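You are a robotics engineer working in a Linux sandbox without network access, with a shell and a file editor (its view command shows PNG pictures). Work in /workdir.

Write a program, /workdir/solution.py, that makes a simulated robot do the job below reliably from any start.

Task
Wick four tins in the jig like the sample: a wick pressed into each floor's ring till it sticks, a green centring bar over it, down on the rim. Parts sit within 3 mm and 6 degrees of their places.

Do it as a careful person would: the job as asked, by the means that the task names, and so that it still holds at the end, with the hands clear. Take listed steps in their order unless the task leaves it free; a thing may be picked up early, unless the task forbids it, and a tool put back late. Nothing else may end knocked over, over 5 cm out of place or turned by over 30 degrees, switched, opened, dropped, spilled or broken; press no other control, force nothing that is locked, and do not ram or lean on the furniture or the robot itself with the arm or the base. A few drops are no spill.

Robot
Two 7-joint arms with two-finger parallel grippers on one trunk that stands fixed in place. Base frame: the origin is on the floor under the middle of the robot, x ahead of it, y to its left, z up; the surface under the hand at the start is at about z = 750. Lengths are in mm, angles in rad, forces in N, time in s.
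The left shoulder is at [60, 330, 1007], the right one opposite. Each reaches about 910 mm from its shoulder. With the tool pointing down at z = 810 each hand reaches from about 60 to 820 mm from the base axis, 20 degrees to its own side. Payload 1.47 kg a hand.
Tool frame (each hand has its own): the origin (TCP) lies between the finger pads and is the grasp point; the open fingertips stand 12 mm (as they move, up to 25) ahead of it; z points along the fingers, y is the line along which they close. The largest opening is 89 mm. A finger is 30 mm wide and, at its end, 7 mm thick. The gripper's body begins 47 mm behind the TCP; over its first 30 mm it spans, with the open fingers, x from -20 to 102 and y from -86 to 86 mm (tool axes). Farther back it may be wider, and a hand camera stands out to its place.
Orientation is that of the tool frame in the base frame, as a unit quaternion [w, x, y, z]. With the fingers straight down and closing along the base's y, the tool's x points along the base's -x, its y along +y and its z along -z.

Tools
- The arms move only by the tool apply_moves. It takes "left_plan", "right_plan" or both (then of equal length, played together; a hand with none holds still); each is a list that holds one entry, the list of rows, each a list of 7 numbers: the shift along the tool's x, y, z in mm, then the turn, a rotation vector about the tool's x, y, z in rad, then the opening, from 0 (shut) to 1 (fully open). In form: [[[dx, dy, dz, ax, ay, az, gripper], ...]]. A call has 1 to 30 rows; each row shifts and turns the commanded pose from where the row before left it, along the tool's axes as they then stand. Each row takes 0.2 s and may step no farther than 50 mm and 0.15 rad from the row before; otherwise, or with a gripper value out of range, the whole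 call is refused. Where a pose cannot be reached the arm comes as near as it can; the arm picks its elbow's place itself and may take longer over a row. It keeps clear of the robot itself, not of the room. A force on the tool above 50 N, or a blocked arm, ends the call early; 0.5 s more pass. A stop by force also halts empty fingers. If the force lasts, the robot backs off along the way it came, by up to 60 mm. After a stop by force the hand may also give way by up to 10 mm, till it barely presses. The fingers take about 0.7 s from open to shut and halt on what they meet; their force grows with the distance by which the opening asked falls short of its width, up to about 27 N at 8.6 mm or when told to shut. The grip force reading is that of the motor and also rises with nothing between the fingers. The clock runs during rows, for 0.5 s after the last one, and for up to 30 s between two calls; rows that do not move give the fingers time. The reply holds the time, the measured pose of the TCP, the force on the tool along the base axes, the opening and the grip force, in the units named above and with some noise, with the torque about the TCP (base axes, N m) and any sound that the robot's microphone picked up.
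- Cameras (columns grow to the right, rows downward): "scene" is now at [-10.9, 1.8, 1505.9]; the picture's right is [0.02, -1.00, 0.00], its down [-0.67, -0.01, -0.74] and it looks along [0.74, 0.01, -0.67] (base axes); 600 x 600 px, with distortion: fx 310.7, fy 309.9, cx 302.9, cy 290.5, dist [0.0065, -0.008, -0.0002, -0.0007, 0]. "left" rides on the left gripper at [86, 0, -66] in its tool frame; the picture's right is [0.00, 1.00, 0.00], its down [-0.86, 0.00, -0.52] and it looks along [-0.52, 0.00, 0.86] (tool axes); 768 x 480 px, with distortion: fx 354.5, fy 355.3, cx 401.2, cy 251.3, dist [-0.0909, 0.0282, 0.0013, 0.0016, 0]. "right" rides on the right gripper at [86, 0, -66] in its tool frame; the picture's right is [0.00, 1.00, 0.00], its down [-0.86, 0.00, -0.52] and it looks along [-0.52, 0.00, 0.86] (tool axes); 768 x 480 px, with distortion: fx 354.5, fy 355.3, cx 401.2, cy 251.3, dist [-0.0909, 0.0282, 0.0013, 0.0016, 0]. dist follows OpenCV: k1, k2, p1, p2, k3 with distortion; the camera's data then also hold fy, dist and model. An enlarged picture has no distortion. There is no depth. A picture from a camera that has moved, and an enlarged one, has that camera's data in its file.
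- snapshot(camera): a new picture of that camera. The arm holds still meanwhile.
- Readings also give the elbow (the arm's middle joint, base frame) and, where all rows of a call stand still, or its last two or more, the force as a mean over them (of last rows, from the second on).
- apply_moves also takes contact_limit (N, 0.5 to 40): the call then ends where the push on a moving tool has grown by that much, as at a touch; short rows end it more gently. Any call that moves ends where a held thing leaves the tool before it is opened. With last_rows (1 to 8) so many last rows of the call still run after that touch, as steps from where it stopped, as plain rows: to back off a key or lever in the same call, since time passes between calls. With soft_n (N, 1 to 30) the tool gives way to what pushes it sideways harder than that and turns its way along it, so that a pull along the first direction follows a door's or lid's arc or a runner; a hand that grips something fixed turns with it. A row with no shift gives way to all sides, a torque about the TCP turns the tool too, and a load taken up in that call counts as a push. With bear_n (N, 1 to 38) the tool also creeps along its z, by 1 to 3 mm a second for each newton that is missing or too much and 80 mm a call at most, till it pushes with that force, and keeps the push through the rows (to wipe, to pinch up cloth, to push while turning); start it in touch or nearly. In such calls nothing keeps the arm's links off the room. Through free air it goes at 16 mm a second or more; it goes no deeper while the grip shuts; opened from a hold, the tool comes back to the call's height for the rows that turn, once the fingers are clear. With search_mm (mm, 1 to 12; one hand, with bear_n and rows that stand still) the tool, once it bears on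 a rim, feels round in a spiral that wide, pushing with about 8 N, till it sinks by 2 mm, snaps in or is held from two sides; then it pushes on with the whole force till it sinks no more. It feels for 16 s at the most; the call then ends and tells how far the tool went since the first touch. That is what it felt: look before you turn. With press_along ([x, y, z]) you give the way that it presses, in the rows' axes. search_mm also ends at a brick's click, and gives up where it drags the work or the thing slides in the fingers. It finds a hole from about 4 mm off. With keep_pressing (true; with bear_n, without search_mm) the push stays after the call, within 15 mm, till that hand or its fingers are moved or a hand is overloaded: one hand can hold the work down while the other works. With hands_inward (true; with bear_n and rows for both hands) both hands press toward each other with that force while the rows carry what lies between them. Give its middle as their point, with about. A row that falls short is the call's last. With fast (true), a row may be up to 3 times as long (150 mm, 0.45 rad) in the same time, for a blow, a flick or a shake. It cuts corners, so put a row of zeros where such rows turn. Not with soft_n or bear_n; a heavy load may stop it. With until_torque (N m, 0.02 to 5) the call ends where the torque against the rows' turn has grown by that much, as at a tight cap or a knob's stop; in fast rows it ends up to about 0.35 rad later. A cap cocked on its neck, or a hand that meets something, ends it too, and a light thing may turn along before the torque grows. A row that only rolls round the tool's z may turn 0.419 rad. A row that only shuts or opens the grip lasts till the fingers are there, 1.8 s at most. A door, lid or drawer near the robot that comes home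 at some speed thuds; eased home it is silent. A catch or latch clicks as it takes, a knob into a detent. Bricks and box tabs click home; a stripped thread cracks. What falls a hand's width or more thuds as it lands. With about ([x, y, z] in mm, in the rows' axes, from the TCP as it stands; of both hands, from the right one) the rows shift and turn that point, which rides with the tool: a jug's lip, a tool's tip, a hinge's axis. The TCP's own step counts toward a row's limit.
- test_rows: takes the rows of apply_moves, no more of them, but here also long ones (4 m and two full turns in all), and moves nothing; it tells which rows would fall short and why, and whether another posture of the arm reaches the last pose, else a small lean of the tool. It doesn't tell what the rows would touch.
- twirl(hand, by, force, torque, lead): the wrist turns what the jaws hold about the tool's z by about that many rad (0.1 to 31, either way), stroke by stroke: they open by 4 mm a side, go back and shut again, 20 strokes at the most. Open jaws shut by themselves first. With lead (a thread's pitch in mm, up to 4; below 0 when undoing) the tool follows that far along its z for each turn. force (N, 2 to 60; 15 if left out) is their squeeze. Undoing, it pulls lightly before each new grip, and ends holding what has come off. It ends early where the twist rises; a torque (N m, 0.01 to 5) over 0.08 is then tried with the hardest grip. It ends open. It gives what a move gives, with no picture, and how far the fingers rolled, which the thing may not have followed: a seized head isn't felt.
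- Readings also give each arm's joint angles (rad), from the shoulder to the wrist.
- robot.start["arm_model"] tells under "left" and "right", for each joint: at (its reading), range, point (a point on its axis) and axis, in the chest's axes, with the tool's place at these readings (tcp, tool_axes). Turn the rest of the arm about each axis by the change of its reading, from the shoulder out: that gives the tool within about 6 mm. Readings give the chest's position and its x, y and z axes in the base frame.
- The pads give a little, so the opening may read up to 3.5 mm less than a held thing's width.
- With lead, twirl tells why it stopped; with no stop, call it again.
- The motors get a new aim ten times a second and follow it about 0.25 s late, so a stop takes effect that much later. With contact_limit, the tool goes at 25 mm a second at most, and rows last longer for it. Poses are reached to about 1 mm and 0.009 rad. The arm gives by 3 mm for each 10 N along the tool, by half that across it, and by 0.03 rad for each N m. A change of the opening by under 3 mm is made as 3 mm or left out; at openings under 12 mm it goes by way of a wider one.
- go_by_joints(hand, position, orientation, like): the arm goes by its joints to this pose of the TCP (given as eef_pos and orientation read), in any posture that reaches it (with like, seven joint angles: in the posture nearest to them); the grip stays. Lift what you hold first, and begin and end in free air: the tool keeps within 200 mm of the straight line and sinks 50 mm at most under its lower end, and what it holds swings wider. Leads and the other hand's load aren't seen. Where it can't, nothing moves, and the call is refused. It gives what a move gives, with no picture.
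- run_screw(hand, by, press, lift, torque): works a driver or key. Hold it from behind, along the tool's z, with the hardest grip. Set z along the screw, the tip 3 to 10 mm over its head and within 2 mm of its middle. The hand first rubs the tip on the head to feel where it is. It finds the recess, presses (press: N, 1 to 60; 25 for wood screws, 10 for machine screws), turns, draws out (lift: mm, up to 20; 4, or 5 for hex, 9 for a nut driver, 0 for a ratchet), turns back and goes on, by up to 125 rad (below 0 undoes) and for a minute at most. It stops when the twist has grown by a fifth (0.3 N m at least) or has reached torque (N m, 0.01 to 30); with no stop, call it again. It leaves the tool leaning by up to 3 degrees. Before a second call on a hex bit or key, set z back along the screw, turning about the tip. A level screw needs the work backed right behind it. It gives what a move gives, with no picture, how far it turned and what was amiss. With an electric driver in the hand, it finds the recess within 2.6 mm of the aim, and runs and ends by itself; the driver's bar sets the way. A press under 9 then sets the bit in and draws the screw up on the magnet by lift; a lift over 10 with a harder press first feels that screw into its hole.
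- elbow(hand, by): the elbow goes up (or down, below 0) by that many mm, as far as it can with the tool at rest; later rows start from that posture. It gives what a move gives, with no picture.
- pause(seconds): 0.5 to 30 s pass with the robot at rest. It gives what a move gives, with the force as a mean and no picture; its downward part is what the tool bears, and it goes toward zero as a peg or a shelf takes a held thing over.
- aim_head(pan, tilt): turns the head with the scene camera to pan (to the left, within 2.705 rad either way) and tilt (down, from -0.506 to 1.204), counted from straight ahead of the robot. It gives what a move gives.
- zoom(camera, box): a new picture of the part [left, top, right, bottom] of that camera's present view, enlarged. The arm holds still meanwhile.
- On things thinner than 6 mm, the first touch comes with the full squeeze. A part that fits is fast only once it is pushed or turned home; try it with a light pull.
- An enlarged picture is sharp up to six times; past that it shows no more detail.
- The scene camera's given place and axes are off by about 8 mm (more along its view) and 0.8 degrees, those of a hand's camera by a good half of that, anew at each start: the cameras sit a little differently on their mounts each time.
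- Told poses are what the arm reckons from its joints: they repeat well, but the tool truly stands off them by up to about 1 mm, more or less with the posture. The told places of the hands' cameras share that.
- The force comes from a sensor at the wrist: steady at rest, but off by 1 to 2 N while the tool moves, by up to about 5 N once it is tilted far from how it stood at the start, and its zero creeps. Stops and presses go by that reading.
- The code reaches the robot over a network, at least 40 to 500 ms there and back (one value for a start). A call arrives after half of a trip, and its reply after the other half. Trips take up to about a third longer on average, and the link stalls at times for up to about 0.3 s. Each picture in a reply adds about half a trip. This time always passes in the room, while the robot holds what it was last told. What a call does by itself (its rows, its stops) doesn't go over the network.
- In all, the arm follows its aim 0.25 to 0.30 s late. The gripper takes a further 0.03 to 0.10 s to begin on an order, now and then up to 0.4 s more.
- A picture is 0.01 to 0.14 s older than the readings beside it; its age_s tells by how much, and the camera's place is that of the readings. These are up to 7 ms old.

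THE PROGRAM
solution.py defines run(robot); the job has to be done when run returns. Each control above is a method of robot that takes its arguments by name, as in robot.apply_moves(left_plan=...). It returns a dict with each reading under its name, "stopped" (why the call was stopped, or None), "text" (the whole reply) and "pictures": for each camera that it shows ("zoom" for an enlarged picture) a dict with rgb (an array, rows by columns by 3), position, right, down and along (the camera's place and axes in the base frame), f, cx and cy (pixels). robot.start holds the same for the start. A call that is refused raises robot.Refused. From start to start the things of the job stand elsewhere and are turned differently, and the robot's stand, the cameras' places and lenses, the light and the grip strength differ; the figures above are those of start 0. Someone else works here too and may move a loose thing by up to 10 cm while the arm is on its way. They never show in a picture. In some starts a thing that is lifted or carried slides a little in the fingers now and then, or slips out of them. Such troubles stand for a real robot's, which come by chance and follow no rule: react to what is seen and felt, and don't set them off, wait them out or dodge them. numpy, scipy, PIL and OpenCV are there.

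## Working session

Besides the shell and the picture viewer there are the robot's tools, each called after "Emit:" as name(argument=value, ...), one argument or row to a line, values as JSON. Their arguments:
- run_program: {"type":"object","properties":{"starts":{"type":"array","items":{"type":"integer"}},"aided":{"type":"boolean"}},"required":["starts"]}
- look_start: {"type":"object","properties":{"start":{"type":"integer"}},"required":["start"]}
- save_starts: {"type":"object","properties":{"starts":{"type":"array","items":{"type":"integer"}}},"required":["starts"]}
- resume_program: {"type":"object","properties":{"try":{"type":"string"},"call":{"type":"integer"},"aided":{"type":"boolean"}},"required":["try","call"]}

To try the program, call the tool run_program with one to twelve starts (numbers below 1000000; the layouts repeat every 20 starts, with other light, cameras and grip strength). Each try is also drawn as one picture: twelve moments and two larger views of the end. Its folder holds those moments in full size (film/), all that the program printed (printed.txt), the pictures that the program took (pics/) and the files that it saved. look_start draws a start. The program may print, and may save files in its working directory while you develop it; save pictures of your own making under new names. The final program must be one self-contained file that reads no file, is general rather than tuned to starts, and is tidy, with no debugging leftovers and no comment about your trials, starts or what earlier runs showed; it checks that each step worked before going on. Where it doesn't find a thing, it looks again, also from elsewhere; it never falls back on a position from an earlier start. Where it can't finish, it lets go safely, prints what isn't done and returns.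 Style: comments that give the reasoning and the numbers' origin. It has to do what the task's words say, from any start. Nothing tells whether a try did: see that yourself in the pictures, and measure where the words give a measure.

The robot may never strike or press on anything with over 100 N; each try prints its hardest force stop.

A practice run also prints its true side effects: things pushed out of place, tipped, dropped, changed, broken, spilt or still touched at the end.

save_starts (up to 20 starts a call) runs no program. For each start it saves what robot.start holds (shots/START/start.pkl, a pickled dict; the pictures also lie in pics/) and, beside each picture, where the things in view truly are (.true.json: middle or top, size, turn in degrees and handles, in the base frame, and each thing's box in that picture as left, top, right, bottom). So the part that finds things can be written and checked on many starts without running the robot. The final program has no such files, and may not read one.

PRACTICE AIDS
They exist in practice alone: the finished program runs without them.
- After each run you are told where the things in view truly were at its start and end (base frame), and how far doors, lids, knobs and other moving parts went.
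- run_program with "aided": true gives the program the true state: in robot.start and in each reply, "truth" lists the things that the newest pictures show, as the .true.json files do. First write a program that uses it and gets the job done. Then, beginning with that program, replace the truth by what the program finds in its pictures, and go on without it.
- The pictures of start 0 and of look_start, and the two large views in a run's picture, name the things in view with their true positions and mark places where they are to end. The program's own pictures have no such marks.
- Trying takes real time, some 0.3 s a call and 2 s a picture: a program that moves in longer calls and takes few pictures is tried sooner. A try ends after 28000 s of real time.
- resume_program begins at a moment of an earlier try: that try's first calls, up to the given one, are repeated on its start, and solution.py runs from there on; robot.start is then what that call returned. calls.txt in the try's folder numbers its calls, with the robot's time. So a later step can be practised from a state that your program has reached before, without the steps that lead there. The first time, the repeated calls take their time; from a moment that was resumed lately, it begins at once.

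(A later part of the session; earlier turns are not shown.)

```bash
cd /workdir; grep -v "^    #" runs/042_start0/log.txt | cut -c1-200 | sed -n 1,260p | grep -v "^hand_for" | awk 'NR>14' | grep -n "" | sed -n 45,215p
```

```text
45:press_into_ring wick (0.1s): roll 0 over [-0.3 -0.1 -1.5] tilt [ 1.4 -1.7] [wick [688.6 108.9 761.9] tilt 0.1 err [-0.5  0.8 -3.1] truetilt 0]
46:rim_height tin (0.0s): x=[-0.04 -0.08 -0.12] sup=0.89 [tin [688.9 109.  760.3] tilt 0.0 err [-0.1  0.  -1.7] truetilt 0]
47:rim_height tin (0.0s): x=[-0.02  0.03  3.16] sup=0.92 [tin [688.9 109.  763.6] tilt 0.0 err [-0.1  0.  -1.4] truetilt 0]
48:lifts_tin tin (0.1s): +
49:measure tin in its pocket (0.0s): [tin [688.7 109.  760.4] tilt 0.0 err [-0.3  0.  -1.6] truetilt 0] x=[-0.13  0.01  0.  ] sup=0.89
50:measure wick in its place (0.0s): [wick [688.2 107.9 763.4] tilt 0.0 err [-0.8 -0.1 -1.6] truetilt 0] x=[-1.09 -0.03  0.  ] sup=1.00
51:set_wick (0.5s): 
52:choose_grasp wick (0.1s): left [ 642.8 -129.2  821.1] turn 0.67 lean 0.20 jaws 22.0 goal [594.8 113.5 763.4]
53:measure wick where it was (0.0s): [wick [ 647.4 -128.6  756.4] tilt 0.0 err [ 0.4  0.4 -1.6] truetilt 0] x=[ 1.08  0.6  -0.  ] sup=0.69
54:measure wick between the fingers (0.0s): [wick [ 647.2 -128.8  756.4] tilt 0.0 err [ 0.2  0.2 -1.6] truetilt 0] x=[-0.27 -0.2   0.  ] sup=0.84
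55:check_hold (0.1s): [wick [594.3 113.2 822.5] tilt 0.1 err [ 0.4  0.1 -2.5] truetilt 0] x=[0.13 0.21 0.32 0.02] sup=0.40
56:measure tin in its pocket (0.0s): [tin [594.5 113.1 760.4] tilt 0.0 err [-0.5  0.1 -1.6] truetilt 0] x=[-0.25 -0.42  0.  ] sup=0.99
57:press_into_ring wick (0.0s): roll 0 over [-0.3  0.2 -0.5] tilt [ 0.3 -1.7] [wick [594.2 113.3 763. ] tilt 0.1 err [ 0.3  0.2 -2. ] truetilt 0]
58:rim_height tin (0.0s): x=[-0.11  0.61 -0.11] sup=0.91 [tin [594.5 113.1 760.3] tilt 0.0 err [ 0.5  0.1 -1.7] truetilt 0]
59:rim_height tin (0.0s): x=[0.01 0.84 3.14] sup=0.92 [tin [594.5 113.1 763.6] tilt 0.0 err [ 0.5 -0.9 -1.4] truetilt 0]
60:lifts_tin tin (0.1s): +
61:measure tin in its pocket (0.0s): [tin [594.4 113.4 760.4] tilt 0.0 err [ 0.4  0.4 -1.6] truetilt 0] x=[-0.16  0.3  -0.  ] sup=0.90
62:measure wick in its place (0.0s): [wick [593.4 112.6 763.4] tilt 0.0 err [-0.6 -0.4 -1.6] truetilt 0] x=[-1.2  -0.45  0.  ] sup=1.00
63:set_wick (0.5s): 
64:choose_grasp wick (0.1s): left [ 642.2 -166.4  820.6] turn 0.53 lean 0.30 jaws 22.0 goal [685.3  14.2 763.4]
65:measure wick where it was (0.0s): [wick [ 648.5 -166.5  756.4] tilt 0.0 err [ 0.5  0.5 -1.6] truetilt 0] x=[ 1.04  0.82 -0.  ] sup=0.70
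66:measure wick between the fingers (0.0s): [wick [ 648.2 -166.6  756.4] tilt 0.0 err [ 0.2  0.4 -1.6] truetilt 0] x=[-0.37 -0.12 -0.  ] sup=0.70
67:check_hold (0.1s): [wick [684.8  14.4 822.7] tilt 0.1 err [-1.2 -0.6 -1.3] truetilt 0] x=[-0.01  0.96 -1.21  0.01] sup=0.49
68:measure tin in its pocket (0.0s): [tin [685.4  14.3 760.4] tilt 0.0 err [-0.6  0.3 -1.6] truetilt 0] x=[0.1 0.1 0. ] sup=0.84
69:press_into_ring wick (0.0s): roll 0 over [-0.2  0.  -1.5] tilt [-0.9  0.1] [wick [685.3  14.3 761.9] tilt 0.1 err [ 0.3  0.4 -3.1] truetilt 0]
70:rim_height tin (0.0s): x=[0.2  0.04 0.12] sup=0.76 [tin [685.4  14.3 760.6] tilt 0.0 err [ 0.4  0.3 -1.4] truetilt 0]
71:rim_height tin (0.0s): x=[0.15 0.21 2.04] sup=0.74 [tin [685.4  14.3 762.5] tilt 0.0 err [-0.6  0.3 -1.5] truetilt 0]
72:lifts_tin tin (0.1s): +
73:measure tin in its pocket (0.0s): [tin [686.1  14.6 760.4] tilt 0.0 err [ 0.1  0.6 -1.6] truetilt 0] x=[0.63 0.33 0.  ] sup=0.73
74:measure wick in its place (0.0s): [wick [685.   13.7 763.4] tilt 0.0 err [-0.  -0.3 -1.6] truetilt 0] x=[-0.28  0.1   0.  ] sup=0.98
75:set_wick (0.5s): 
76:choose_grasp wick (0.1s): left [ 642.2 -202.7  820. ] turn 0.39 lean 0.40 jaws 22.0 goal [590.3  17.4 763.4]
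77:measure wick where it was (0.0s): [wick [ 649.6 -204.9  756.4] tilt 0.0 err [ 0.6  0.1 -1.6] truetilt 0] x=[0.81 0.17 0.  ] sup=0.80
78:measure wick between the fingers (0.0s): [wick [ 649.8 -205.1  756.4] tilt 0.0 err [ 0.8 -0.1 -1.6] truetilt 0] x=[ 0.16 -0.12  0.  ] sup=0.81
79:check_hold (0.0s): [wick [590.1  17.7 822.8] tilt 0.2 err [ 0.9  0.7 -1.2] truetilt 0] x=[ 0.04  0.09 -0.07  0.  ] sup=0.81
80:measure tin in its pocket (0.0s): [tin [590.6  17.3 760.4] tilt 0.0 err [-0.4  0.3 -1.6] truetilt 0] x=[ 0.34 -0.12 -0.  ] sup=0.85
81:press_into_ring wick (0.0s): roll 0 over [-0.4  0.2 -0.3] tilt [ 1.5 -0. ] [wick [590.2  17.5 763.1] tilt 0.1 err [ 0.2  0.5 -1.9] truetilt 0]
82:rim_height tin (0.0s): x=[-0.45 -0.15  0.2 ] sup=0.69 [tin [590.6  17.3 760.6] tilt 0.0 err [ 0.6  0.3 -1.4] truetilt 0]
83:rim_height tin (0.0s): x=[-0.46  0.06  3.4 ] sup=0.71 [tin [590.6  17.3 763.8] tilt 0.0 err [ 0.6  0.3 -1.2] truetilt 0]
84:lifts_tin tin (0.1s): +
85:measure tin in its pocket (0.0s): [tin [591.2  17.  760.4] tilt 0.0 err [ 0.2  0.  -1.6] truetilt 0] x=[ 0.53 -0.24  0.  ] sup=0.61
86:measure wick in its place (0.0s): [wick [587.9  16.6 763.4] tilt 0.0 err [-2.1 -0.4 -1.6] truetilt 0] x=[-2.64  0.05 -0.  ] sup=0.69
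87:!! set_wick: the wick is off its place x=[-2.64  0.05 -0.  ] sup=0.69
88:free_hand (0.0s): 
89:scan (0.2s): 
90:follow_jig (0.1s): True [639.5  63.2 770.4] yaw -0.035 x=[ 0.19 -0.48 -0.  ] sup=0.59
91:take_stock (12.8s): 
92:  loose [bar [ 563.1 -127.7  748.4] tilt 0.0 err [-0.9 -0.7 -1.6] truetilt 0] 1.00
93:        [bar [ 460.2 -146.4  748.4] tilt 0.0 err [-0.8 -1.4 -1.6] truetilt 0] 1.00
94:        [bar [ 564.8 -260.4  748.4] tilt 0.0 err [-0.2 -0.4 -1.6] truetilt 0] 0.99
95:        [bar [471.  -35.8 748.4] tilt 0.0 err [-1.  -0.8 -1.6] truetilt 0] 0.98
96:  seated [tin [688.3 108.5 760.4] tilt 0.0 err [-0.7 -0.5 -1.6] truetilt 0] 0.94 [wick [688.6 107.7 763.4] tilt 0.0 err [-0.4 -0.3 -1.6] truetilt 0] 0.91
97:         [tin [593.5 112.9 760.4] tilt 0.0 err [-0.5 -0.1 -1.6] truetilt 0] 0.99 [wick [593.3 112.5 763.4] tilt 0.0 err [-0.7 -0.5 -1.6] truetilt 0] 0.81
98:         [tin [684.9  13.9 760.4] tilt 0.0 err [-1.1 -0.1 -1.6] truetilt 0] 0.96 [wick [685.   13.2 763.4] tilt 0.0 err [-0.  -0.8 -1.6] truetilt 0] 0.87
99:         [tin [589.9  16.6 760.4] tilt 0.0 err [-1.1 -0.4 -1.6] truetilt 0] 0.98 [wick [589.3  16.3 763.4] tilt 0.0 err [-0.7 -0.7 -1.6] truetilt 0] 0.90
100:choose_grasp wick (0.1s): left [589.3  16.3 828.4] turn 0.88 lean 0.00 jaws 22.0 goal [589.9  16.6 763.4]
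101:measure wick where it was (0.0s): [wick [589.2  17.  763.4] tilt 0.0 err [-0.8 -0.  -1.6] truetilt 0] x=[-0.13  0.72  0.  ] sup=0.89
102:rim_height tin (0.0s): x=[ 0.62  0.74 -0.17] sup=0.87 [tin [589.9  16.6 760.3] tilt 0.0 err [-0.1 -0.4 -1.7] truetilt 0]
103:rim_height tin (0.0s): x=[0.63 1.14 2.9 ] sup=0.89 [tin [589.9  16.6 763.3] tilt 0.0 err [-0.1 -1.4 -1.7] truetilt 0]
104:lifts_tin tin (0.1s): +
105:measure tin in its pocket (0.0s): [tin [591.   17.8 760.4] tilt 0.0 err [-0.   0.8 -1.6] truetilt 0] x=[1.03 1.14 0.  ] sup=0.87
106:measure wick in its place (0.0s): [wick [589.4  16.6 763.4] tilt 0.0 err [-0.6 -0.4 -1.6] truetilt 0] x=[ 0.07  0.21 -0.  ] sup=1.00
107:set_wick (0.2s): 
108:choose_grasp bar (0.0s): left [471.  -35.8 782.4] turn 1.67 lean -0.00 jaws 44.0 goal [688.3 108.5 796.4]
109:measure bar where it was (0.0s): [bar [470.9 -35.7 748.4] tilt 0.0 err [-1.1 -0.7 -1.6] truetilt 0] x=[-0.15  0.19 -0.  ] sup=0.76
110:measure bar between the fingers (0.0s): [bar [470.2 -36.4 748.4] tilt 0.0 err [-1.8 -1.4 -1.6] truetilt 0] x=[-0.65 -0.71 -0.  ] sup=0.73
111:check_hold (0.0s): [bar [688.3 109.1 860. ] tilt 0.2 err [-0.7 -0.9 -1. ] truetilt 0] x=[-0.5   0.45 -1.11  0.01] sup=0.70
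112:lower (0.0s): over 0.1 [bar [688.6 107.7 821.5] tilt 0.3 err [-0.5 -0.3 -1.5] truetilt 0] x=[-0.5   0.45 -1.11  0.01] sup=0.70
113:lower (0.0s): over 0.5 [bar [689.4 108.  805.9] tilt 0.3 err [-0.7 -0.  -1.1] truetilt 0] x=[-0.5   0.45 -1.11  0.01] sup=0.70
114:lower (0.0s): over 1.2 [bar [688.6 108.7 796.6] tilt 0.3 err [-0.5 -0.3 -1.4] truetilt 0] x=[-0.02  0.55  0.  ] sup=0.87
115:measure bar in its place (0.0s): [bar [688.5 108.1 796.4] tilt 0.0 err [-0.5 -0.9 -1.6] truetilt 0] x=[-0.06 -0.6   0.  ] sup=0.74
116:set_bar (0.3s): 
117:choose_grasp bar (0.0s): left [ 563.1 -127.7  782.4] turn 2.29 lean -0.00 jaws 44.0 goal [593.5 112.9 796.4]
118:measure bar where it was (0.0s): [bar [ 563.6 -127.3  748.4] tilt 0.0 err [-0.4 -0.3 -1.6] truetilt 0] x=[0.5  0.41 0.  ] sup=0.82
119:measure bar between the fingers (0.0s): [bar [ 563.3 -127.5  748.4] tilt 0.0 err [-0.7 -0.5 -1.6] truetilt 0] x=[-0.23 -0.26  0.  ] sup=0.78
120:check_hold (0.0s): [bar [592.9 112.9 860.1] tilt 0.1 err [-0.1 -1.  -0.9] truetilt 0] x=[-0.17  0.39  0.04  0.  ] sup=0.87
121:lower (0.0s): over 0.0 [bar [593.7 113.  821.4] tilt 0.1 err [-0.3 -0.9 -1.6] truetilt 0] x=[-0.17  0.39  0.04  0.  ] sup=0.87
122:lower (0.0s): over -0.6 [bar [593.1 113.3 804.8] tilt 0.1 err [ 0.2 -0.7 -2.2] truetilt 0] x=[-0.17  0.39  0.04  0.  ] sup=0.87
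123:lower (0.0s): over 0.9 [bar [594.1 114.2 796.3] tilt 0.1 err [ 0.1 -0.7 -1.7] truetilt 0] x=[0.11 1.16 0.  ] sup=0.83
124:measure bar in its place (0.0s): [bar [594.  113.7 796.4] tilt 0.0 err [ 0.  -1.3 -1.6] truetilt 0] x=[-0.08 -0.52  0.  ] sup=0.74
125:set_bar (0.3s): 
126:choose_grasp bar (0.0s): left [ 460.2 -146.4  782.4] turn 0.71 lean -0.00 jaws 44.0 goal [684.9  13.9 796.4]
127:measure bar where it was (0.0s): [bar [ 460.8 -145.5  748.4] tilt 0.0 err [-0.2 -0.5 -1.6] truetilt 0] x=[0.65 0.93 0.  ] sup=0.69
128:measure bar between the fingers (0.0s): [bar [ 460.  -145.2  748.4] tilt 0.0 err [-1.  -0.2 -1.6] truetilt 0] x=[-0.84  0.27 -0.  ] sup=0.90
129:check_hold (0.0s): [bar [684.   14.2 859.8] tilt 0.2 err [-1.  -0.8 -1.2] truetilt 0] x=[-0.23  1.1  -0.05 -0.01] sup=0.82
130:lower (0.0s): over -0.2 [bar [684.9  13.3 821.2] tilt 0.2 err [-1.1 -0.7 -1.8] truetilt 0] x=[-0.23  1.1  -0.05 -0.01] sup=0.82
131:lower (0.0s): over -0.7 [bar [685.6  13.5 804.7] tilt 0.2 err [-1.4 -0.5 -1.3] truetilt 0] x=[-0.23  1.1  -0.05 -0.01] sup=0.82
132:lower (0.0s): over 0.8 [bar [684.7  14.9 796.2] tilt 0.2 err [-1.3 -1.1 -1.8] truetilt 0] x=[-0.14  1.21 -0.  ] sup=0.91
133:measure bar in its place (0.0s): [bar [685.4  15.4 796.4] tilt 0.0 err [-0.6 -0.6 -1.6] truetilt 0] x=[0.67 0.45 0.  ] sup=0.69
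134:set_bar (0.3s): 
135:choose_grasp bar (0.0s): left [ 566.  -251.9  780.2] turn 2.28 lean -0.50 jaws 44.0 goal [591.   17.8 796.4]
136:measure bar where it was (0.0s): [bar [ 564.5 -260.1  748.4] tilt 0.0 err [-0.5 -0.1 -1.6] truetilt 0] x=[-0.33  0.33 -0.  ] sup=0.67
137:measure bar between the fingers (0.0s): [bar [ 565.  -259.7  748.4] tilt 0.0 err [ 0.   0.3 -1.6] truetilt 0] x=[0.53 0.33 0.  ] sup=0.76
138:check_hold (0.1s): [bar [589.9  18.  856.6] tilt 5.5 err [-0.2  0.2 -4.5] truetilt 0] x=[ 0.18 -0.71  1.89  0.01] sup=0.10
139:lower (0.0s): over -0.4 [bar [590.   16.1 821. ] tilt 0.2 err [-0.   0.1 -4. ] truetilt 6] x=[ 0.18 -0.71  1.89  0.01] sup=0.10
140:lower (0.0s): over 0.0 [bar [590.6  16.4 805.4] tilt 0.2 err [-0.4 -0.6 -4.6] truetilt 6] x=[ 0.18 -0.71  1.89  0.01] sup=0.10
141:lower (0.0s): over 1.2 [bar [590.6  17.6 796.6] tilt 0.2 err [-0.4 -0.4 -4.4] truetilt 6] x=[-0.65  0.39  0.  ] sup=0.86
142:measure bar in its place (0.0s): [bar [590.3  17.9 796.4] tilt 0.0 err [-0.7 -0.1 -1.6] truetilt 0] x=[-0.29  0.31  0.  ] sup=0.53
143:set_bar (0.4s): 
144:scan (0.2s): 
145:follow_jig (0.2s): True [639.5  63.4 770.4] yaw -0.035 x=[-0.04  0.13  0.  ] sup=0.57
146:take_stock (14.0s): 
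147:  loose 
148:  seated [tin [688.2 108.5 760.4] tilt 0.0 err [-0.8 -0.5 -1.6] truetilt 0] 0.79 [wick [688.4 107.7 763.4] tilt 0.0 err [-0.6 -0.3 -1.6] truetilt 0] 0.92 [bar [688.6 108.  796.4] tilt 0.0 err [-0.4 -1
149:         [tin [593.9 113.8 760.4] tilt 0.0 err [-0.1 -0.2 -1.6] truetilt 0] 0.77 [wick [593.6 113.  763.4] tilt 0.0 err [-0.4 -1.  -1.6] truetilt 0] 0.81 [bar [593.9 114.3 796.4] tilt 0.0 err [-0.1 -0
150:         [tin [685.1  15.5 760.4] tilt 0.0 err [-0.9 -0.5 -1.6] truetilt 0] 0.72 [wick [685.1  14.7 763.4] tilt 0.0 err [-0.9 -0.3 -1.6] truetilt 0] 0.77 [bar [685.2  15.2 796.4] tilt 0.0 err [-0.8 -0
151:         [tin [590.9  17.8 760.4] tilt 0.0 err [-0.1 -0.2 -1.6] truetilt 0] 0.81 [wick [590.1  17.1 763.4] tilt 0.0 err [-0.9 -0.9 -1.6] truetilt 0] 0.89 [bar [590.7  17.9 796.4] tilt 0.0 err [-0.3 -0
152:END ['[tin [688.2 108.5 760.4] tilt 0.0 err [-0.8 -0.5 -1.6] truetilt 0]', '[wick [688.4 107.7 763.4] tilt 0.0 err [-0.6 -0.3 -1.6] truetilt 0]', '[bar [688.6 108.  796.4] tilt 0.0 err [-0.4 -1.  -1.6
153:put_down (0.1s): 
154:choose_grasp tin (0.0s): left [590.9  17.8 806.4] turn 1.06 lean 0.00 jaws 89.0 goal [590.4  17.6 760.4]
155:measure tin where it was (0.0s): [tin [591.2  18.5 760.4] tilt 0.0 err [-0.8 -0.5 -1.6] truetilt 0] x=[0.31 0.67 0.04] sup=0.91
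156:measure tin between the fingers (0.0s): [tin [591.3  18.5 760.4] tilt 0.0 err [-0.7 -0.5 -1.6] truetilt 0] x=[0.1  0.07 0.  ] sup=0.94
157:lower (0.0s): over 0.5 [tin [590.7  17.2 760.4] tilt 0.2 err [-0.3  0.2 -1.6] truetilt 0] x=[0.1  0.07 0.  ] sup=0.94
158:measure tin in its place (0.0s): [tin [590.7  17.1 760.4] tilt 0.0 err [-0.3  0.1 -1.6] truetilt 0] x=[-0.02 -0.08  0.  ] sup=0.90
159:follow_jig (0.0s): True [639.3  63.5 770.4] yaw -0.036 x=[-0.23  0.14 -0.  ] sup=0.56
160:put_down (0.1s): 
161:choose_grasp tin (0.0s): left [685.1  15.5 806.4] turn 1.16 lean 0.00 jaws 89.0 goal [685.   14.3 760.4]
162:measure tin where it was (0.0s): [tin [685.5  16.1 760.4] tilt 0.0 err [-0.5  0.1 -1.6] truetilt 0] x=[0.37 0.63 0.  ] sup=0.83
163:measure tin between the fingers (0.0s): [tin [685.4  16.  760.4] tilt 0.0 err [-0.6 -0.  -1.6] truetilt 0] x=[-0.14 -0.12  0.02] sup=0.75
164:PM the left arm fell short
165:put_down (0.1s): 
166:free_hand (0.1s): 
167:put_down (0.1s): 
168:choose_grasp tin (0.0s): left [593.9 113.8 806.4] turn 0.73 lean 0.00 jaws 89.0 goal [593.5 112.7 760.4]
169:measure tin where it was (0.0s): [tin [593.7 114.5 760.4] tilt 0.0 err [-0.3  0.5 -1.6] truetilt 0] x=[-0.16  0.68 -0.01] sup=0.96
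170:measure tin between the fingers (0.0s): [tin [594.  114.4 760.4] tilt 0.0 err [-0.   0.4 -1.6] truetilt 0] x=[ 0.25 -0.03  0.  ] sup=0.95
171:lower (0.0s): over 0.4 [tin [594.  112.8 760.3] tilt 0.0 err [ 0.  -0.2 -1.7] truetilt 0] x=[ 0.25 -0.03  0.  ] sup=0.95
172:measure tin in its place (0.0s): [tin [594.1 112.9 760.4] tilt 0.0 err [ 0.1 -0.1 -1.6] truetilt 0] x=[0.08 0.17 0.  ] sup=0.96
173:follow_jig (0.0s): True [639.4  64.3 770.4] yaw -0.035 x=[0.18 0.76 0.  ] sup=0.72
174:put_down (0.1s): 
175:choose_grasp tin (0.0s): left [688.2 108.5 806.4] turn 0.86 lean 0.00 jaws 89.0 goal [688.6 110.1 760.4]
176:measure tin where it was (0.0s): [tin [688.2 108.9 760.4] tilt 0.0 err [-0.8 -0.1 -1.6] truetilt 0] x=[-0.07  0.42 -0.01] sup=0.96
177:measure tin between the fingers (0.0s): [tin [688.  108.8 760.4] tilt 0.0 err [-1.  -0.2 -1.6] truetilt 0] x=[-0.16 -0.06  0.  ] sup=0.98
178:PM the left arm fell short
179:put_down (0.1s): 
180:free_hand (0.1s): 
```

```bash
cd /workdir; for d in runs/0{0,1,2,3}*; do echo "== $d: $(head -c 420 $d/printed.txt 2>/dev/null | tr '\n' '|')"; done | grep -v ": $" | cut -c1-440 | tail -42
```

```text
== runs/010_start19: go left [467.5 187.3 813. ] -> [466.5 188.5 813.5] F [-0.2, 0.3, 0.2] open 0.0 22.9 stop None t 29.8 []|=== n 1|go left [467.5 187.3 813. ] -> [466.  188.3 809.6] F [-0.3, 0.0, 0.3] open 0.0 23.1 stop None t 32.4 []|[-0.22, 0.24, 0.16] [0.0, -0.05, 0.0]|     [(' tin', [468.0, 187.0, 783.0], 0, 762.0)]|go left [466.  188.3 816.6] -> [466.6 187.4 816.7] F [0.0, 0.2, 0.0] open 0.0 22.3 stop None t 34.0 []|     [(' tin'
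== runs/011_start19: go left [523.3 -27.  900. ] -> [524.1 -26.7 898.8] F [0.0, 0.5, 0.2] open 13.5 0.1 stop None t 21.1 []|go left [523.3 -27.  805. ] -> [523.1 -27.  804.4] F [-0.1, 0.1, 0.3] open 13.5 0.0 stop None t 22.5 []|go left [523.3 -27.  805. ] -> [523.2 -26.7 804.6] F [-0.4, 0.7, 0.0] open 2.3 24.5 stop None t 23.5 []|go left [523.3 -27.  880. ] -> [522.2 -26.3 880. ] F [-0.2, -0.1, 0.0] open 2.3 24.8 stop None t 24.5 []|go 
== runs/012_start19: go left [467.5 187.3 813. ] -> [466.4 188.5 810.4] F [-0.2, 0.5, 0.4] open 0.0 23.0 stop None t 32.0 []|[-0.21, 0.26, 0.15]|go left [466.4 188.5 814.4] -> [466.  188.5 814.3] F [-0.1, 0.4, 0.0] open 0.0 22.9 stop None t 33.0 []|go left [467.5 187.3 817. ] -> [468.4 186.4 817.3] F [-0.1, 0.1, -0.1] open 0.0 22.8 stop None t 34.1 []|     [(' tin', [468.0, 187.0, 783.0], 0, 762.0)]|go left [467.5 187.3 812. ] -> [468.4
== runs/013_start19: go left [523.3 -27.  900. ] -> [523.2 -25.5 899.3] F [-0.2, 0.6, -0.3] open 13.5 0.1 stop None t 21.9 []|go left [523.3 -27.  805. ] -> [523.5 -26.5 804.8] F [-0.5, -0.2, 0.3] open 13.5 0.1 stop None t 24.1 []|go left [523.3 -27.  805. ] -> [523.5 -26.3 804.7] F [-0.5, 0.4, 0.1] open 2.3 24.0 stop None t 25.1 []|go left [523.3 -27.  880. ] -> [522.7 -26.6 879. ] F [-0.2, 0.1, -0.3] open 2.3 24.2 stop None t 26.1 []|
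== runs/014_start19: go left [523.3 -27.  900. ] -> [524.1 -26.7 898.8] F [0.0, 0.5, 0.2] open 13.5 0.1 stop None t 21.1 []|go left [523.3 -27.  805. ] -> [523.1 -27.  804.4] F [-0.1, 0.1, 0.3] open 13.5 0.0 stop None t 22.5 []|go left [523.3 -27.  805. ] -> [523.2 -26.7 804.6] F [-0.4, 0.7, 0.0] open 2.3 24.5 stop None t 23.5 []|go left [523.3 -27.  880. ] -> [522.2 -26.3 880. ] F [-0.2, -0.1, 0.0] open 2.3 24.8 stop None t 24.5 []|go 
== runs/015_start39: [331.0, 216.0, 771.0] [523. -27.] [{'name': 'wicking jig', 'centre': [515.0, 140.0, 761.0], 'size': [185.0, 185.0, 22.0], 'yaw': -90.0, 'tilt': 0, 'foot_top_z': [750.0, 772.0]}]|go right [ 350. -400. 1000.] -> [ 349.1 -400.4  999.7] F [-0.2, 0.3, 0.3] open 88.7 0.0 stop None t 2.0 []|go left [400. 200. 950.] -> [399.7 199.9 949.6] F [-0.1, -0.1, 0.0] open 88.7 0.0 stop None t 4.9 []|go left [331. 216. 900.] -> [331.
== runs/015_start59: [331.0, 216.0, 771.0] [523. -27.] [{'name': 'wicking jig', 'centre': [515.0, 140.0, 761.0], 'size': [185.0, 185.0, 22.0], 'yaw': -90.0, 'tilt': 0, 'foot_top_z': [750.0, 772.0]}]|go right [ 350. -400. 1000.] -> [ 349.6 -400.   999.9] F [0.3, 0.2, 0.2] open 88.9 0.1 stop None t 2.0 []|go left [400. 200. 950.] -> [399.7 200.2 950.5] F [0.2, 0.2, 0.1] open 88.9 0.1 stop None t 4.9 []|go left [331. 216. 900.] -> [331.1 2
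== runs/017_start59: TIN trouble None ([563.0, 93.0, 800.0], -95.0, 0) [562.4  91.8 823.3] 58.1|TIN trouble None ([563.0, 189.0, 797.0], -151.0, 0) [562.9 187.6 823.5] 58.1|TIN trouble None ([467.0, 93.0, 796.0], 175.0, 1) [467.2  92.7 824.8] 57.8|wick lean 0.00 n 2.5 dz 6.9 f0 [ 0.09  0.08 -0.21] f1 [-0.03  0.41  1.97] ok False|wick lean 0.00 n 3.5 dz 6.8 f0 [ 0.09  0.08 -0.21] f1 [-0.12  0.36  3.24] ok True|wick lean 0.00 n 2.5 dz 6.5
== runs/018_start59: 4 1:-0.0/0.3/-5.1- 1.5:1.0/0.2/-5.1- 2:1.1/0.3/-5.5- 2.5:2.4/0.8/-5.3S 3:2.7/0.7/-5.5S 4:3.5/1.0/-5.4S 5:4.1/1.0/-5.3S 7:6.3/1.1/-5.2S 10:9.0/2.6/-5.4- 15:13.1/3.2/-5.5- 20:16.8/4.6/-5.6-|8 1:0.9/0.1/-5.2- 1.5:1.3/0.2/-5.5S 2:1.6/0.3/-5.6S 2.5:1.9/0.5/-5.3S 3:2.3/0.2/-5.5S 4:3.1/0.5/-5.5S 5:4.4/0.6/-5.5S 7:6.2/1.6/-5.7- 10:9.0/1.5/-5.6S 15:13.7/3.3/-5.4- 20:17.3/4.0/-6.6-|16 1:1.1/0.1/-5.2S 1.5:1.2/0.3/-5.1S 2:1.7/0
== runs/019_start59: 1.5x25:1.4/0.5S 1.0x25:0.9/0.2S 2.5x12:2.2/0.9- 2.5x25:2.4/0.7- 2.5x6:2.3/0.4- 2.5x25:2.4/1.0- 1.5x12:1.2/0.3- 4x12:3.5/0.4- 1.5x25:1.3/0.2- 4x6:3.0/0.4- 1.5x25:1.3/0.2- ([515.0, 140.0, 761.0], -90.0, 0)|1.5x25:1.4/0.2- 2.5x25:2.5/0.6- 4x12:3.6/0.4- 2.5x25:2.4/0.2- 2.5x12:2.2/0.2- 1.5x25:1.4/0.2- 1.0x25:0.8/0.4- 4x6:3.2/0.2- 2.5x6:2.0/0.3- 1.5x12:1.1/0.2- 1.5x25:1.4/0.4- ([515.0, 140.0, 761.0], -90.0, 0)|1.5x25:1.6/
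== runs/020_start59: 1.5x25:1.4/0.5 52/51/0 | 2.5x25:2.5/0.2 85/52/34|1.5x25:1.5/0.1 47/47/0 | 2.5x25:2.4/0.3 86/51/35|1.5x25:1.5/0.2 52/52/0 | 2.5x25:2.3/0.5 52/52/0 | 4x12:3.9/0.7 86/52/34|1.5x25:1.5/0.2 51/52/0 | 2.5x25:2.4/0.4 86/51/35|
== runs/021_start59: 1x5:0.7/0.1 t0 4/0 | 1.2x25:1.2/0.2 t0 4/0 | 2.5x25:2.4/0.5 t0 5/0 | 1.2x25:1.1/0.3 t0 5/0 | 4x25:3.8/0.9 t0 5/0 | 1.2x25:1.2/0.1 t0 4/0 | 2.5x10:2.4/0.0 t0 4/0|0.0x0:-0.3/0.3 t0 5/0 | 1.2x25:1.1/0.2 t0 4/0 | 2.5x25:2.5/0.6 t0 4/0 | 1.2x25:1.2/0.2 t0 5/0 | 4x25:3.8/1.4 t0 5/0 | 1.2x25:1.3/0.2 t0 5/0 | 2.5x10:2.3/0.3 t0 5/0|1x10:0.9/0.2 t0 5/0 | 1.2x25:1.2/0.3 t0 3/0 | 2.5x25:2.4/0.5 t0 4/0 | 1.2x25:1.2/0.1 t0 3/0 | 
== runs/023_start59: 8:7.7/1.8S <17/17> <34/34> <57/57> [7:0/0S] [9:0/0S] [12:0/0S]|4:3.7/0.8- | 4:3.7/0.7S <17/17> <34/34> <57/57> [7:0/0S] [9:4/0-] | 4:3.8/0.6- | 1.2:1.1/0.3S <17/17> <34/34> <57/57> [7:0/0S] [9:0/0S] [12:0/0-]|15:14.6/3.6- | 15:14.4/3.4- | 1.2:1.0/0.3- | 1.2:0.9/0.2-|2.5:2.5/0.2- | 2.5:2.1/0.1- | 2.5:2.6/0.4- | 1.2:1.3/0.4S <17/17> <34/34> <57/57> [7:0/0S] [9:0/0-]|
== runs/024_start59: tab [-0.73 -0.12 61.4 ] [ 0.  0. -1.]|1.3/0.3 o0.5 t4 z-5.6 - | 1.1/0.3 o0.6 t4 z-5.8 - | 2.3/0.2 o0.3 t4 z-5.7 - | 1.0/0.2 o0.7 t4 z-6.1 - | 2.2/0.6 o0.5 t6 z-5.8 - | 1.2/0.2 o0.8 t4 z-5.9 - | 3.6/0.5 o0.3 t6 z-6.2 - | 1.0/0.3 o0.8 t4 z-5.9 - | 2.3/0.2 o0.3 t4 z-6.2 - | 1.0/0.3 o0.4 t4 z-5.7 -|tab [-0.98  0.34 61.6 ] [-0.002  0.    -1.   ]|1.0/0.4 o0.3 t2 z-5.4 S | 1.4/0.2 o0.6 t1 z-5.4 S | 2.5/0.4 o0.7 t3 z-5.5 S 
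== runs/025_start59: 0 o0 [5/0]|1.5 o0 1.4/0.1 z853.5 t0 [0/0] [0/0] [0/0] [0/0] [0/0]|3 o0 2.9/0.2 z852.9 t0 [6/0]|6 o0 3.1/0.3 z838.5 t1 [5/0]|10 o1 5.0/0.4 z828.0 t2 [5/0]|15 o1 8.2/0.5 z819.8 t4 [5/0]|1.5 o0 1.4/0.1 z853.0 t0 [5/0]|6 o0 3.2/0.3 z839.4 t2 [5/0]||10 o0 5.2/0.3 z829.2 t1 [5/0]|1.5 o0 1.4/0.1 z852.7 t1 [5/0]|20 o0 7.8/0.9 z788.5 t31 [37/0]|fell||3 o1 1.8/0.2 z847.2 t0 [5/0]|6 o0 3.0/0.3 z838.5 t1 [5/0]|1.5 o0 1.4/0.2 z8
== runs/026_start59: 0,0: 4,-5 t0 1.4/0.3 z-5.5 - | 0,15: -16,-0 t1 1.1/0.1 z-5.7 - | lost|lost|0,0: -2,1 t0 1.6/0.4 z-5.3 S | 0,15: -8,-1 t1 1.1/0.2 z-5.6 - | 0,0: 6,-3 t0 1.3/0.1 z-5.7 - | 15,0: 1,18 t1 1.2/0.2 z-5.8 - | 0,0: 2,3 t0 1.6/0.2 z-3.7 - | 0,-15: 10,-4 t1 1.0/0.3 z-5.2 - | lost|
== runs/027_start59: lost|fell|
== runs/028_start19: None|None|None|None None|
== runs/029_start19: Looking again, since the wick is not in its place.|Looking again, since the wick is not where it was.|Looking again, since the wick is not where it was.|Looking again, since the wick is not where it was.|Looking again, since the wick is not where it was.|Looking again, since the wick is not where it was.|Looking again, since the wick is not where it was.|Looking again, since the wick is not where it was.|Looking aga
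== runs/030_start19: zero   [-0.  0.  0.] [ 1. -4.  1.] [0 2 0 0 0 0 0]|zero   [-0.  0.  0.] [ 1. -4.  1.] [0 2 0 0 0 0 0]|z.4    [0.1 0.1 0.1] [ 1. -4.  1.] [-2  2  0  2  1 -2  0]|z.4    [-0.1  0.1 -0.4] [ 1. -4.  1.] [-2  2  0  2  1 -2  0]|z.4    [-0.   0.  -0.8] [ 1. -4.  1.] [-2  2  0  2  1 -2  0]|z.4    [0.  0.2 0.3] [ 1. -4.  1.] [-2  3  0  4  1 -5  0]|z.4    [ 0.   0.2 -0.2] [ 1. -4.  1.] [-2  3  0  4  1 -5  0]|z.4    [-0.1  0.1 
== runs/031_start19: [ 0.4 -0.3 -0.1] [ 2. -3.  1.] | [ 0.5 -0.5  0.3] [-2.  2.  3.] | [0.4 0.5 0.1] [ 3. -2. -1.] | [-0.6 -0.3 -1. ] [-5.  1. -1.] | [ 0.1  0.3 -0.1] [ 6. -2. -1.] | [-0.4 -0.4 -0. ] [-3.  0. -1.] | |[-0.5  0.5 -0.7] [ 0. -0. -0.] | [-0.2  0.2 -0. ] [ 0. -2. -0.] | [-0.   0.3 -0.4] [-0.  5. -0.] | [ 0.3 -0.  -0.4] [ 3. -4. -0.] | [ 0.1 -0.  -0.2] [-1. -3.  2.] | [-0.1 -0.2 -0.8] [1. 1. 4.] | |[ 0.5 -0.4  1.1] [-8.  7. -
== runs/032_start10: Looking again, since the tin did not go down.|Looking again, since the fingers missed the wick.|Looking again, since the bar is not in its place.|Looking again, since the left arm fell short.|(';')[0] if stop else 'fell short'))|<run_path>.Mishap: the left arm fell short||During handling of the above exception, another exception occurred:||Traceback (most recent call last):|  File "solution.py", line 1204, in run|  
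== runs/032_start19: Looking again, since the bar did not go down.|Looking again, since the bar is not between the fingers.|Looking again, since the bar did not go down.|Looking again, since the bar did not go down.|Looking again, since the fingers missed the tin.|All four tins are wicked.|presses 11122233443 t 716.8 cpu 9|Traceback (most recent call last):|  File "solution.py", line 1206, in run|    if POST: print('bonds', post_mortem(
== runs/032_start2: Looking again, since the fingers missed the wick.|Looking again, since the bar is not between the fingers.|Not done: wick 4, bar 4|presses 11222334 t 498.9 cpu 7|Traceback (most recent call last):|  File "solution.py", line 1206, in run|    if POST: print('bonds', post_mortem(job))|                            ~~~~~~~~~~~^^^^^|  File "solution.py", line 1194, in post_mortem|    job.travel(tool.moved(15 * UP)); STATE['
== runs/033_start10: Looking again, since the bar is not where it was.|Looking again, since the bar is not where it was.|Looking again, since the bar is not where it was.|Looking again, since the bar is not where it was.|Looking again, since the bar is not where it was.|Looking again, since the bar is not where it was.|Looking again, since the bar is not where it was.|Looking again, since the bar is not where it was.|Looking again, sinc
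== runs/033_start4: Looking again, since the tin is not in its place.|Looking again, since the bar does not go over its wick.|Looking again, since the tin does not go into its pocket.|Looking again, since the tin is not where it was.|Looking again, since the tin is not where it was.|Looking again, since the tin is not where it was.|Looking again, since the tin is not where it was.|Looking again, since the tin is not where it was.|Lookin
== runs/033_start9: Looking again, since the bar is not between the fingers.|Looking again, since the bar does not go over its wick.|All four tins are wicked.|presses 1122234 t 537.8 cpu 7|bonds ----|
== runs/034_start19: F1.5 [ 0.3 -0.1  1.9] z-0.6 lean0.00 S(37,37)|F2.5 [-0.1  0.3  0.5] z-0.6 lean0.00 S(40,40)|F4 [-0.6  0.6  4.1] z-0.2 lean0.01 S(40,40)|F6 [-0.9  0.5  5.1] z-0.1 lean-0.01 S(40,40)|
== runs/034_start2: F1.5 [-0.6  0.3  2.8] z-0.4 lean0.05 S(40,40)|F2.5 [-1.   0.2  2.7] z-1.1 lean0.10 S(40,40)|F4 [-1.1  0.2  3.8] z-3.2 lean0.16 -(40,79)|F6 [-2.4  1.7  7.3] z-2.0 lean0.25 -(40,76)|
== runs/034_start9: F1.5 [ 0.8 -0.2  2.5] z0.0 lean0.06 S(38,38)|F2.5 [-0.8 -0.2  2.6] z0.1 lean0.10 S(40,40)|                         ~~~~~~~~~^^^^^^^^^^^^^|  File "solution.py", line 1239, in tilt_test|    arm.play(arm.steps(up.moved(0, .35 * up.R[:, 1]), 40.)); arm.play(arm.steps(up.moved(0, .7 * up.R[:, 1]), 40.))|                                                             ~~~~~~~~^^^^^^^^^^^^^^^^^^^^^^^^^^^^^^^^^^^^^^^^^^^^^^|  Fi
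== runs/035_start19: ^^^^^^^^^^^|  File "solution.py", line 891, in pick|    self.approach(part, tool)|    ~~~~~~~~~~~~~^^^^^^^^^^^^|  File "solution.py", line 874, in approach|    self.measure(part, 'between the fingers')|    ~~~~~~~~~~~~^^^^^^^^^^^^^^^^^^^^^^^^^^^^^|  File "solution.py", line 1173, in g|    try: r = f(self, *a, **k)|             ~^^^^^^^^^^^^^^^|  File "solution.py", line 837, in measure|    raise Mishap(f'the {part.k
== runs/036_start19: A:x|the tin is not in its pocket|the tin is not in its pocket|the tin is not in its pocket|
== runs/037_start19: wick . . . . . . <drop1 t0 z796> . . . . . <drop2 t0 z810> .|tin . . . . . . . . . . . . . .|bar . 0:[0,-22,52]t69 <drop1 t90 z759> . . . . 0:[-1,8,51]t20 <drop1 t0 z758> . . . . . . .|
== runs/037_start4: wick . . . . . . . . . . . . . .|tin . . . . . . . . . . . . . .|bar . . . . . . . . . . . . . .|
== runs/037_start59: wick . . . . . . . 2:[0,0,2]t0 . . <. t0 z796> . . . . .|tin . . . . . . . . . 2:[0,0,3]t1 . . . . .|bar . . . 2:[0,-1,3]t0 . . . . . . <drop1 t0 z758> . . . .|
== runs/038_start4: A:S B+:S the tin is not in its place|the tin is not in its place|the tin is off its place|D:S the wick is off its place|
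== runs/039_start0: the left arm fell short|the left arm fell short|the left arm fell short|part, tool)|    ~~~~~~~~~~~~~^^^^^^^^^^^^|  File "solution.py", line 891, in approach|    self.travel(self.hover(tool))|    ~~~~~~~~~~~^^^^^^^^^^^^^^^^^^|  File "solution.py", line 734, in travel|    arm.play(poses[1:])|    ~~~~~~~~^^^^^^^^^^^|  File "solution.py", line 535, in play|    reply = self.robot.apply_moves(**{self.side + '_plan': [rows
== runs/039_start13: the left arm fell short|
== runs/039_start3: the left arm fell short|the hand met something on its way to the bar|
```

```bash
cd /workdir; cat dev/x3.py; sed -n 1,200p dev/x1.py | head -50
```

```text
# ---- experiment: how do carried parts slide or fall?
def run(robot):
    spy = Spy(robot); job = Job(spy); STATE['job'] = job; Job.find_parts = truth_parts
    job.arm = job.right; job.use(job.left); job.find_and_calibrate(); arm = job.left
    for kind in (WICK, TIN, BAR):
        notes, fresh = [], True
        for n in range(COUNT):
            try:
                if fresh: job.take_stock(); fresh = False
                parts = [p for p in job.loose if p.kind is kind and apart(p.pose.p, arm.shoulder) < 680]
                if not parts: break
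                part = min(parts, key=lambda p: abs(apart(p.pose.p, arm.shoulder) - 450))
                home = part.pose; job.pick(part, job.choose_grasp(part, home))
                def where():
                    arm.look(); t = true_near(kind, arm.pose.p); return arm.pose.inverse()(t['centre']), t['tilt']
                c0, t0 = where(); base = arm.aim; lift = 90 if kind is WICK else 55; note = '.'
                out = heading(arm.azimuth(base.p) + np.pi / 2) * 120
                for k, goal in enumerate([base.moved(lift * UP), base.moved(lift * UP + out), base.moved(lift * UP)]):
                    note = f'drop{k}'
                    arm.line(goal, 20.); c, t = where(); note = '.'
                    if np.linalg.norm(c - c0) > 2 or abs(t - t0) > 1: notes.append(f"{k}:{np.round(c - c0).astype(int)}t{t}".replace(' ', ',').replace(',,', ',').replace('[,', '[')); c0, t0 = c, t
                notes.append(note)
                job.lower(home.p[2] + 22, 20.); job.lower(home.p[2] - 1, 3., 2.); job.let_go(); arm.line(job.hover(arm.aim)); part.pose = Pose(at(part.pose.p, home.p[2]), part.pose.R)
            except Mishap as m:
                arm.look(); t = true_near(kind, arm.pose.p); job.held = None
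                notes.append(f"<{note if 'left the tool' in str(m) else str(m)[4:30]} t{t['tilt']} z{t['centre'][2]:.0f}>"); job.free_hand(); fresh = True
        print(kind.name, ' '.join(notes))
def run(robot):
    job = Job(robot); a = job.left; rng=np.random.default_rng(0)
    for p in ([560,190,900.],[470,90,900.],[680,100,880.]):
        base = a.posed(np.array(p), .8); job.travel(base)
        for k in range(6):
            g=base.moved([*rng.normal(0,.7,2),-10*(k%3>0)],[*rng.normal(0,.002,2),0]); a.settle(g); e=g.inverse()*a.pose
            print(e.p,(rotvec(e.R)*1e3).round(0),end=' | ')
        print()
```

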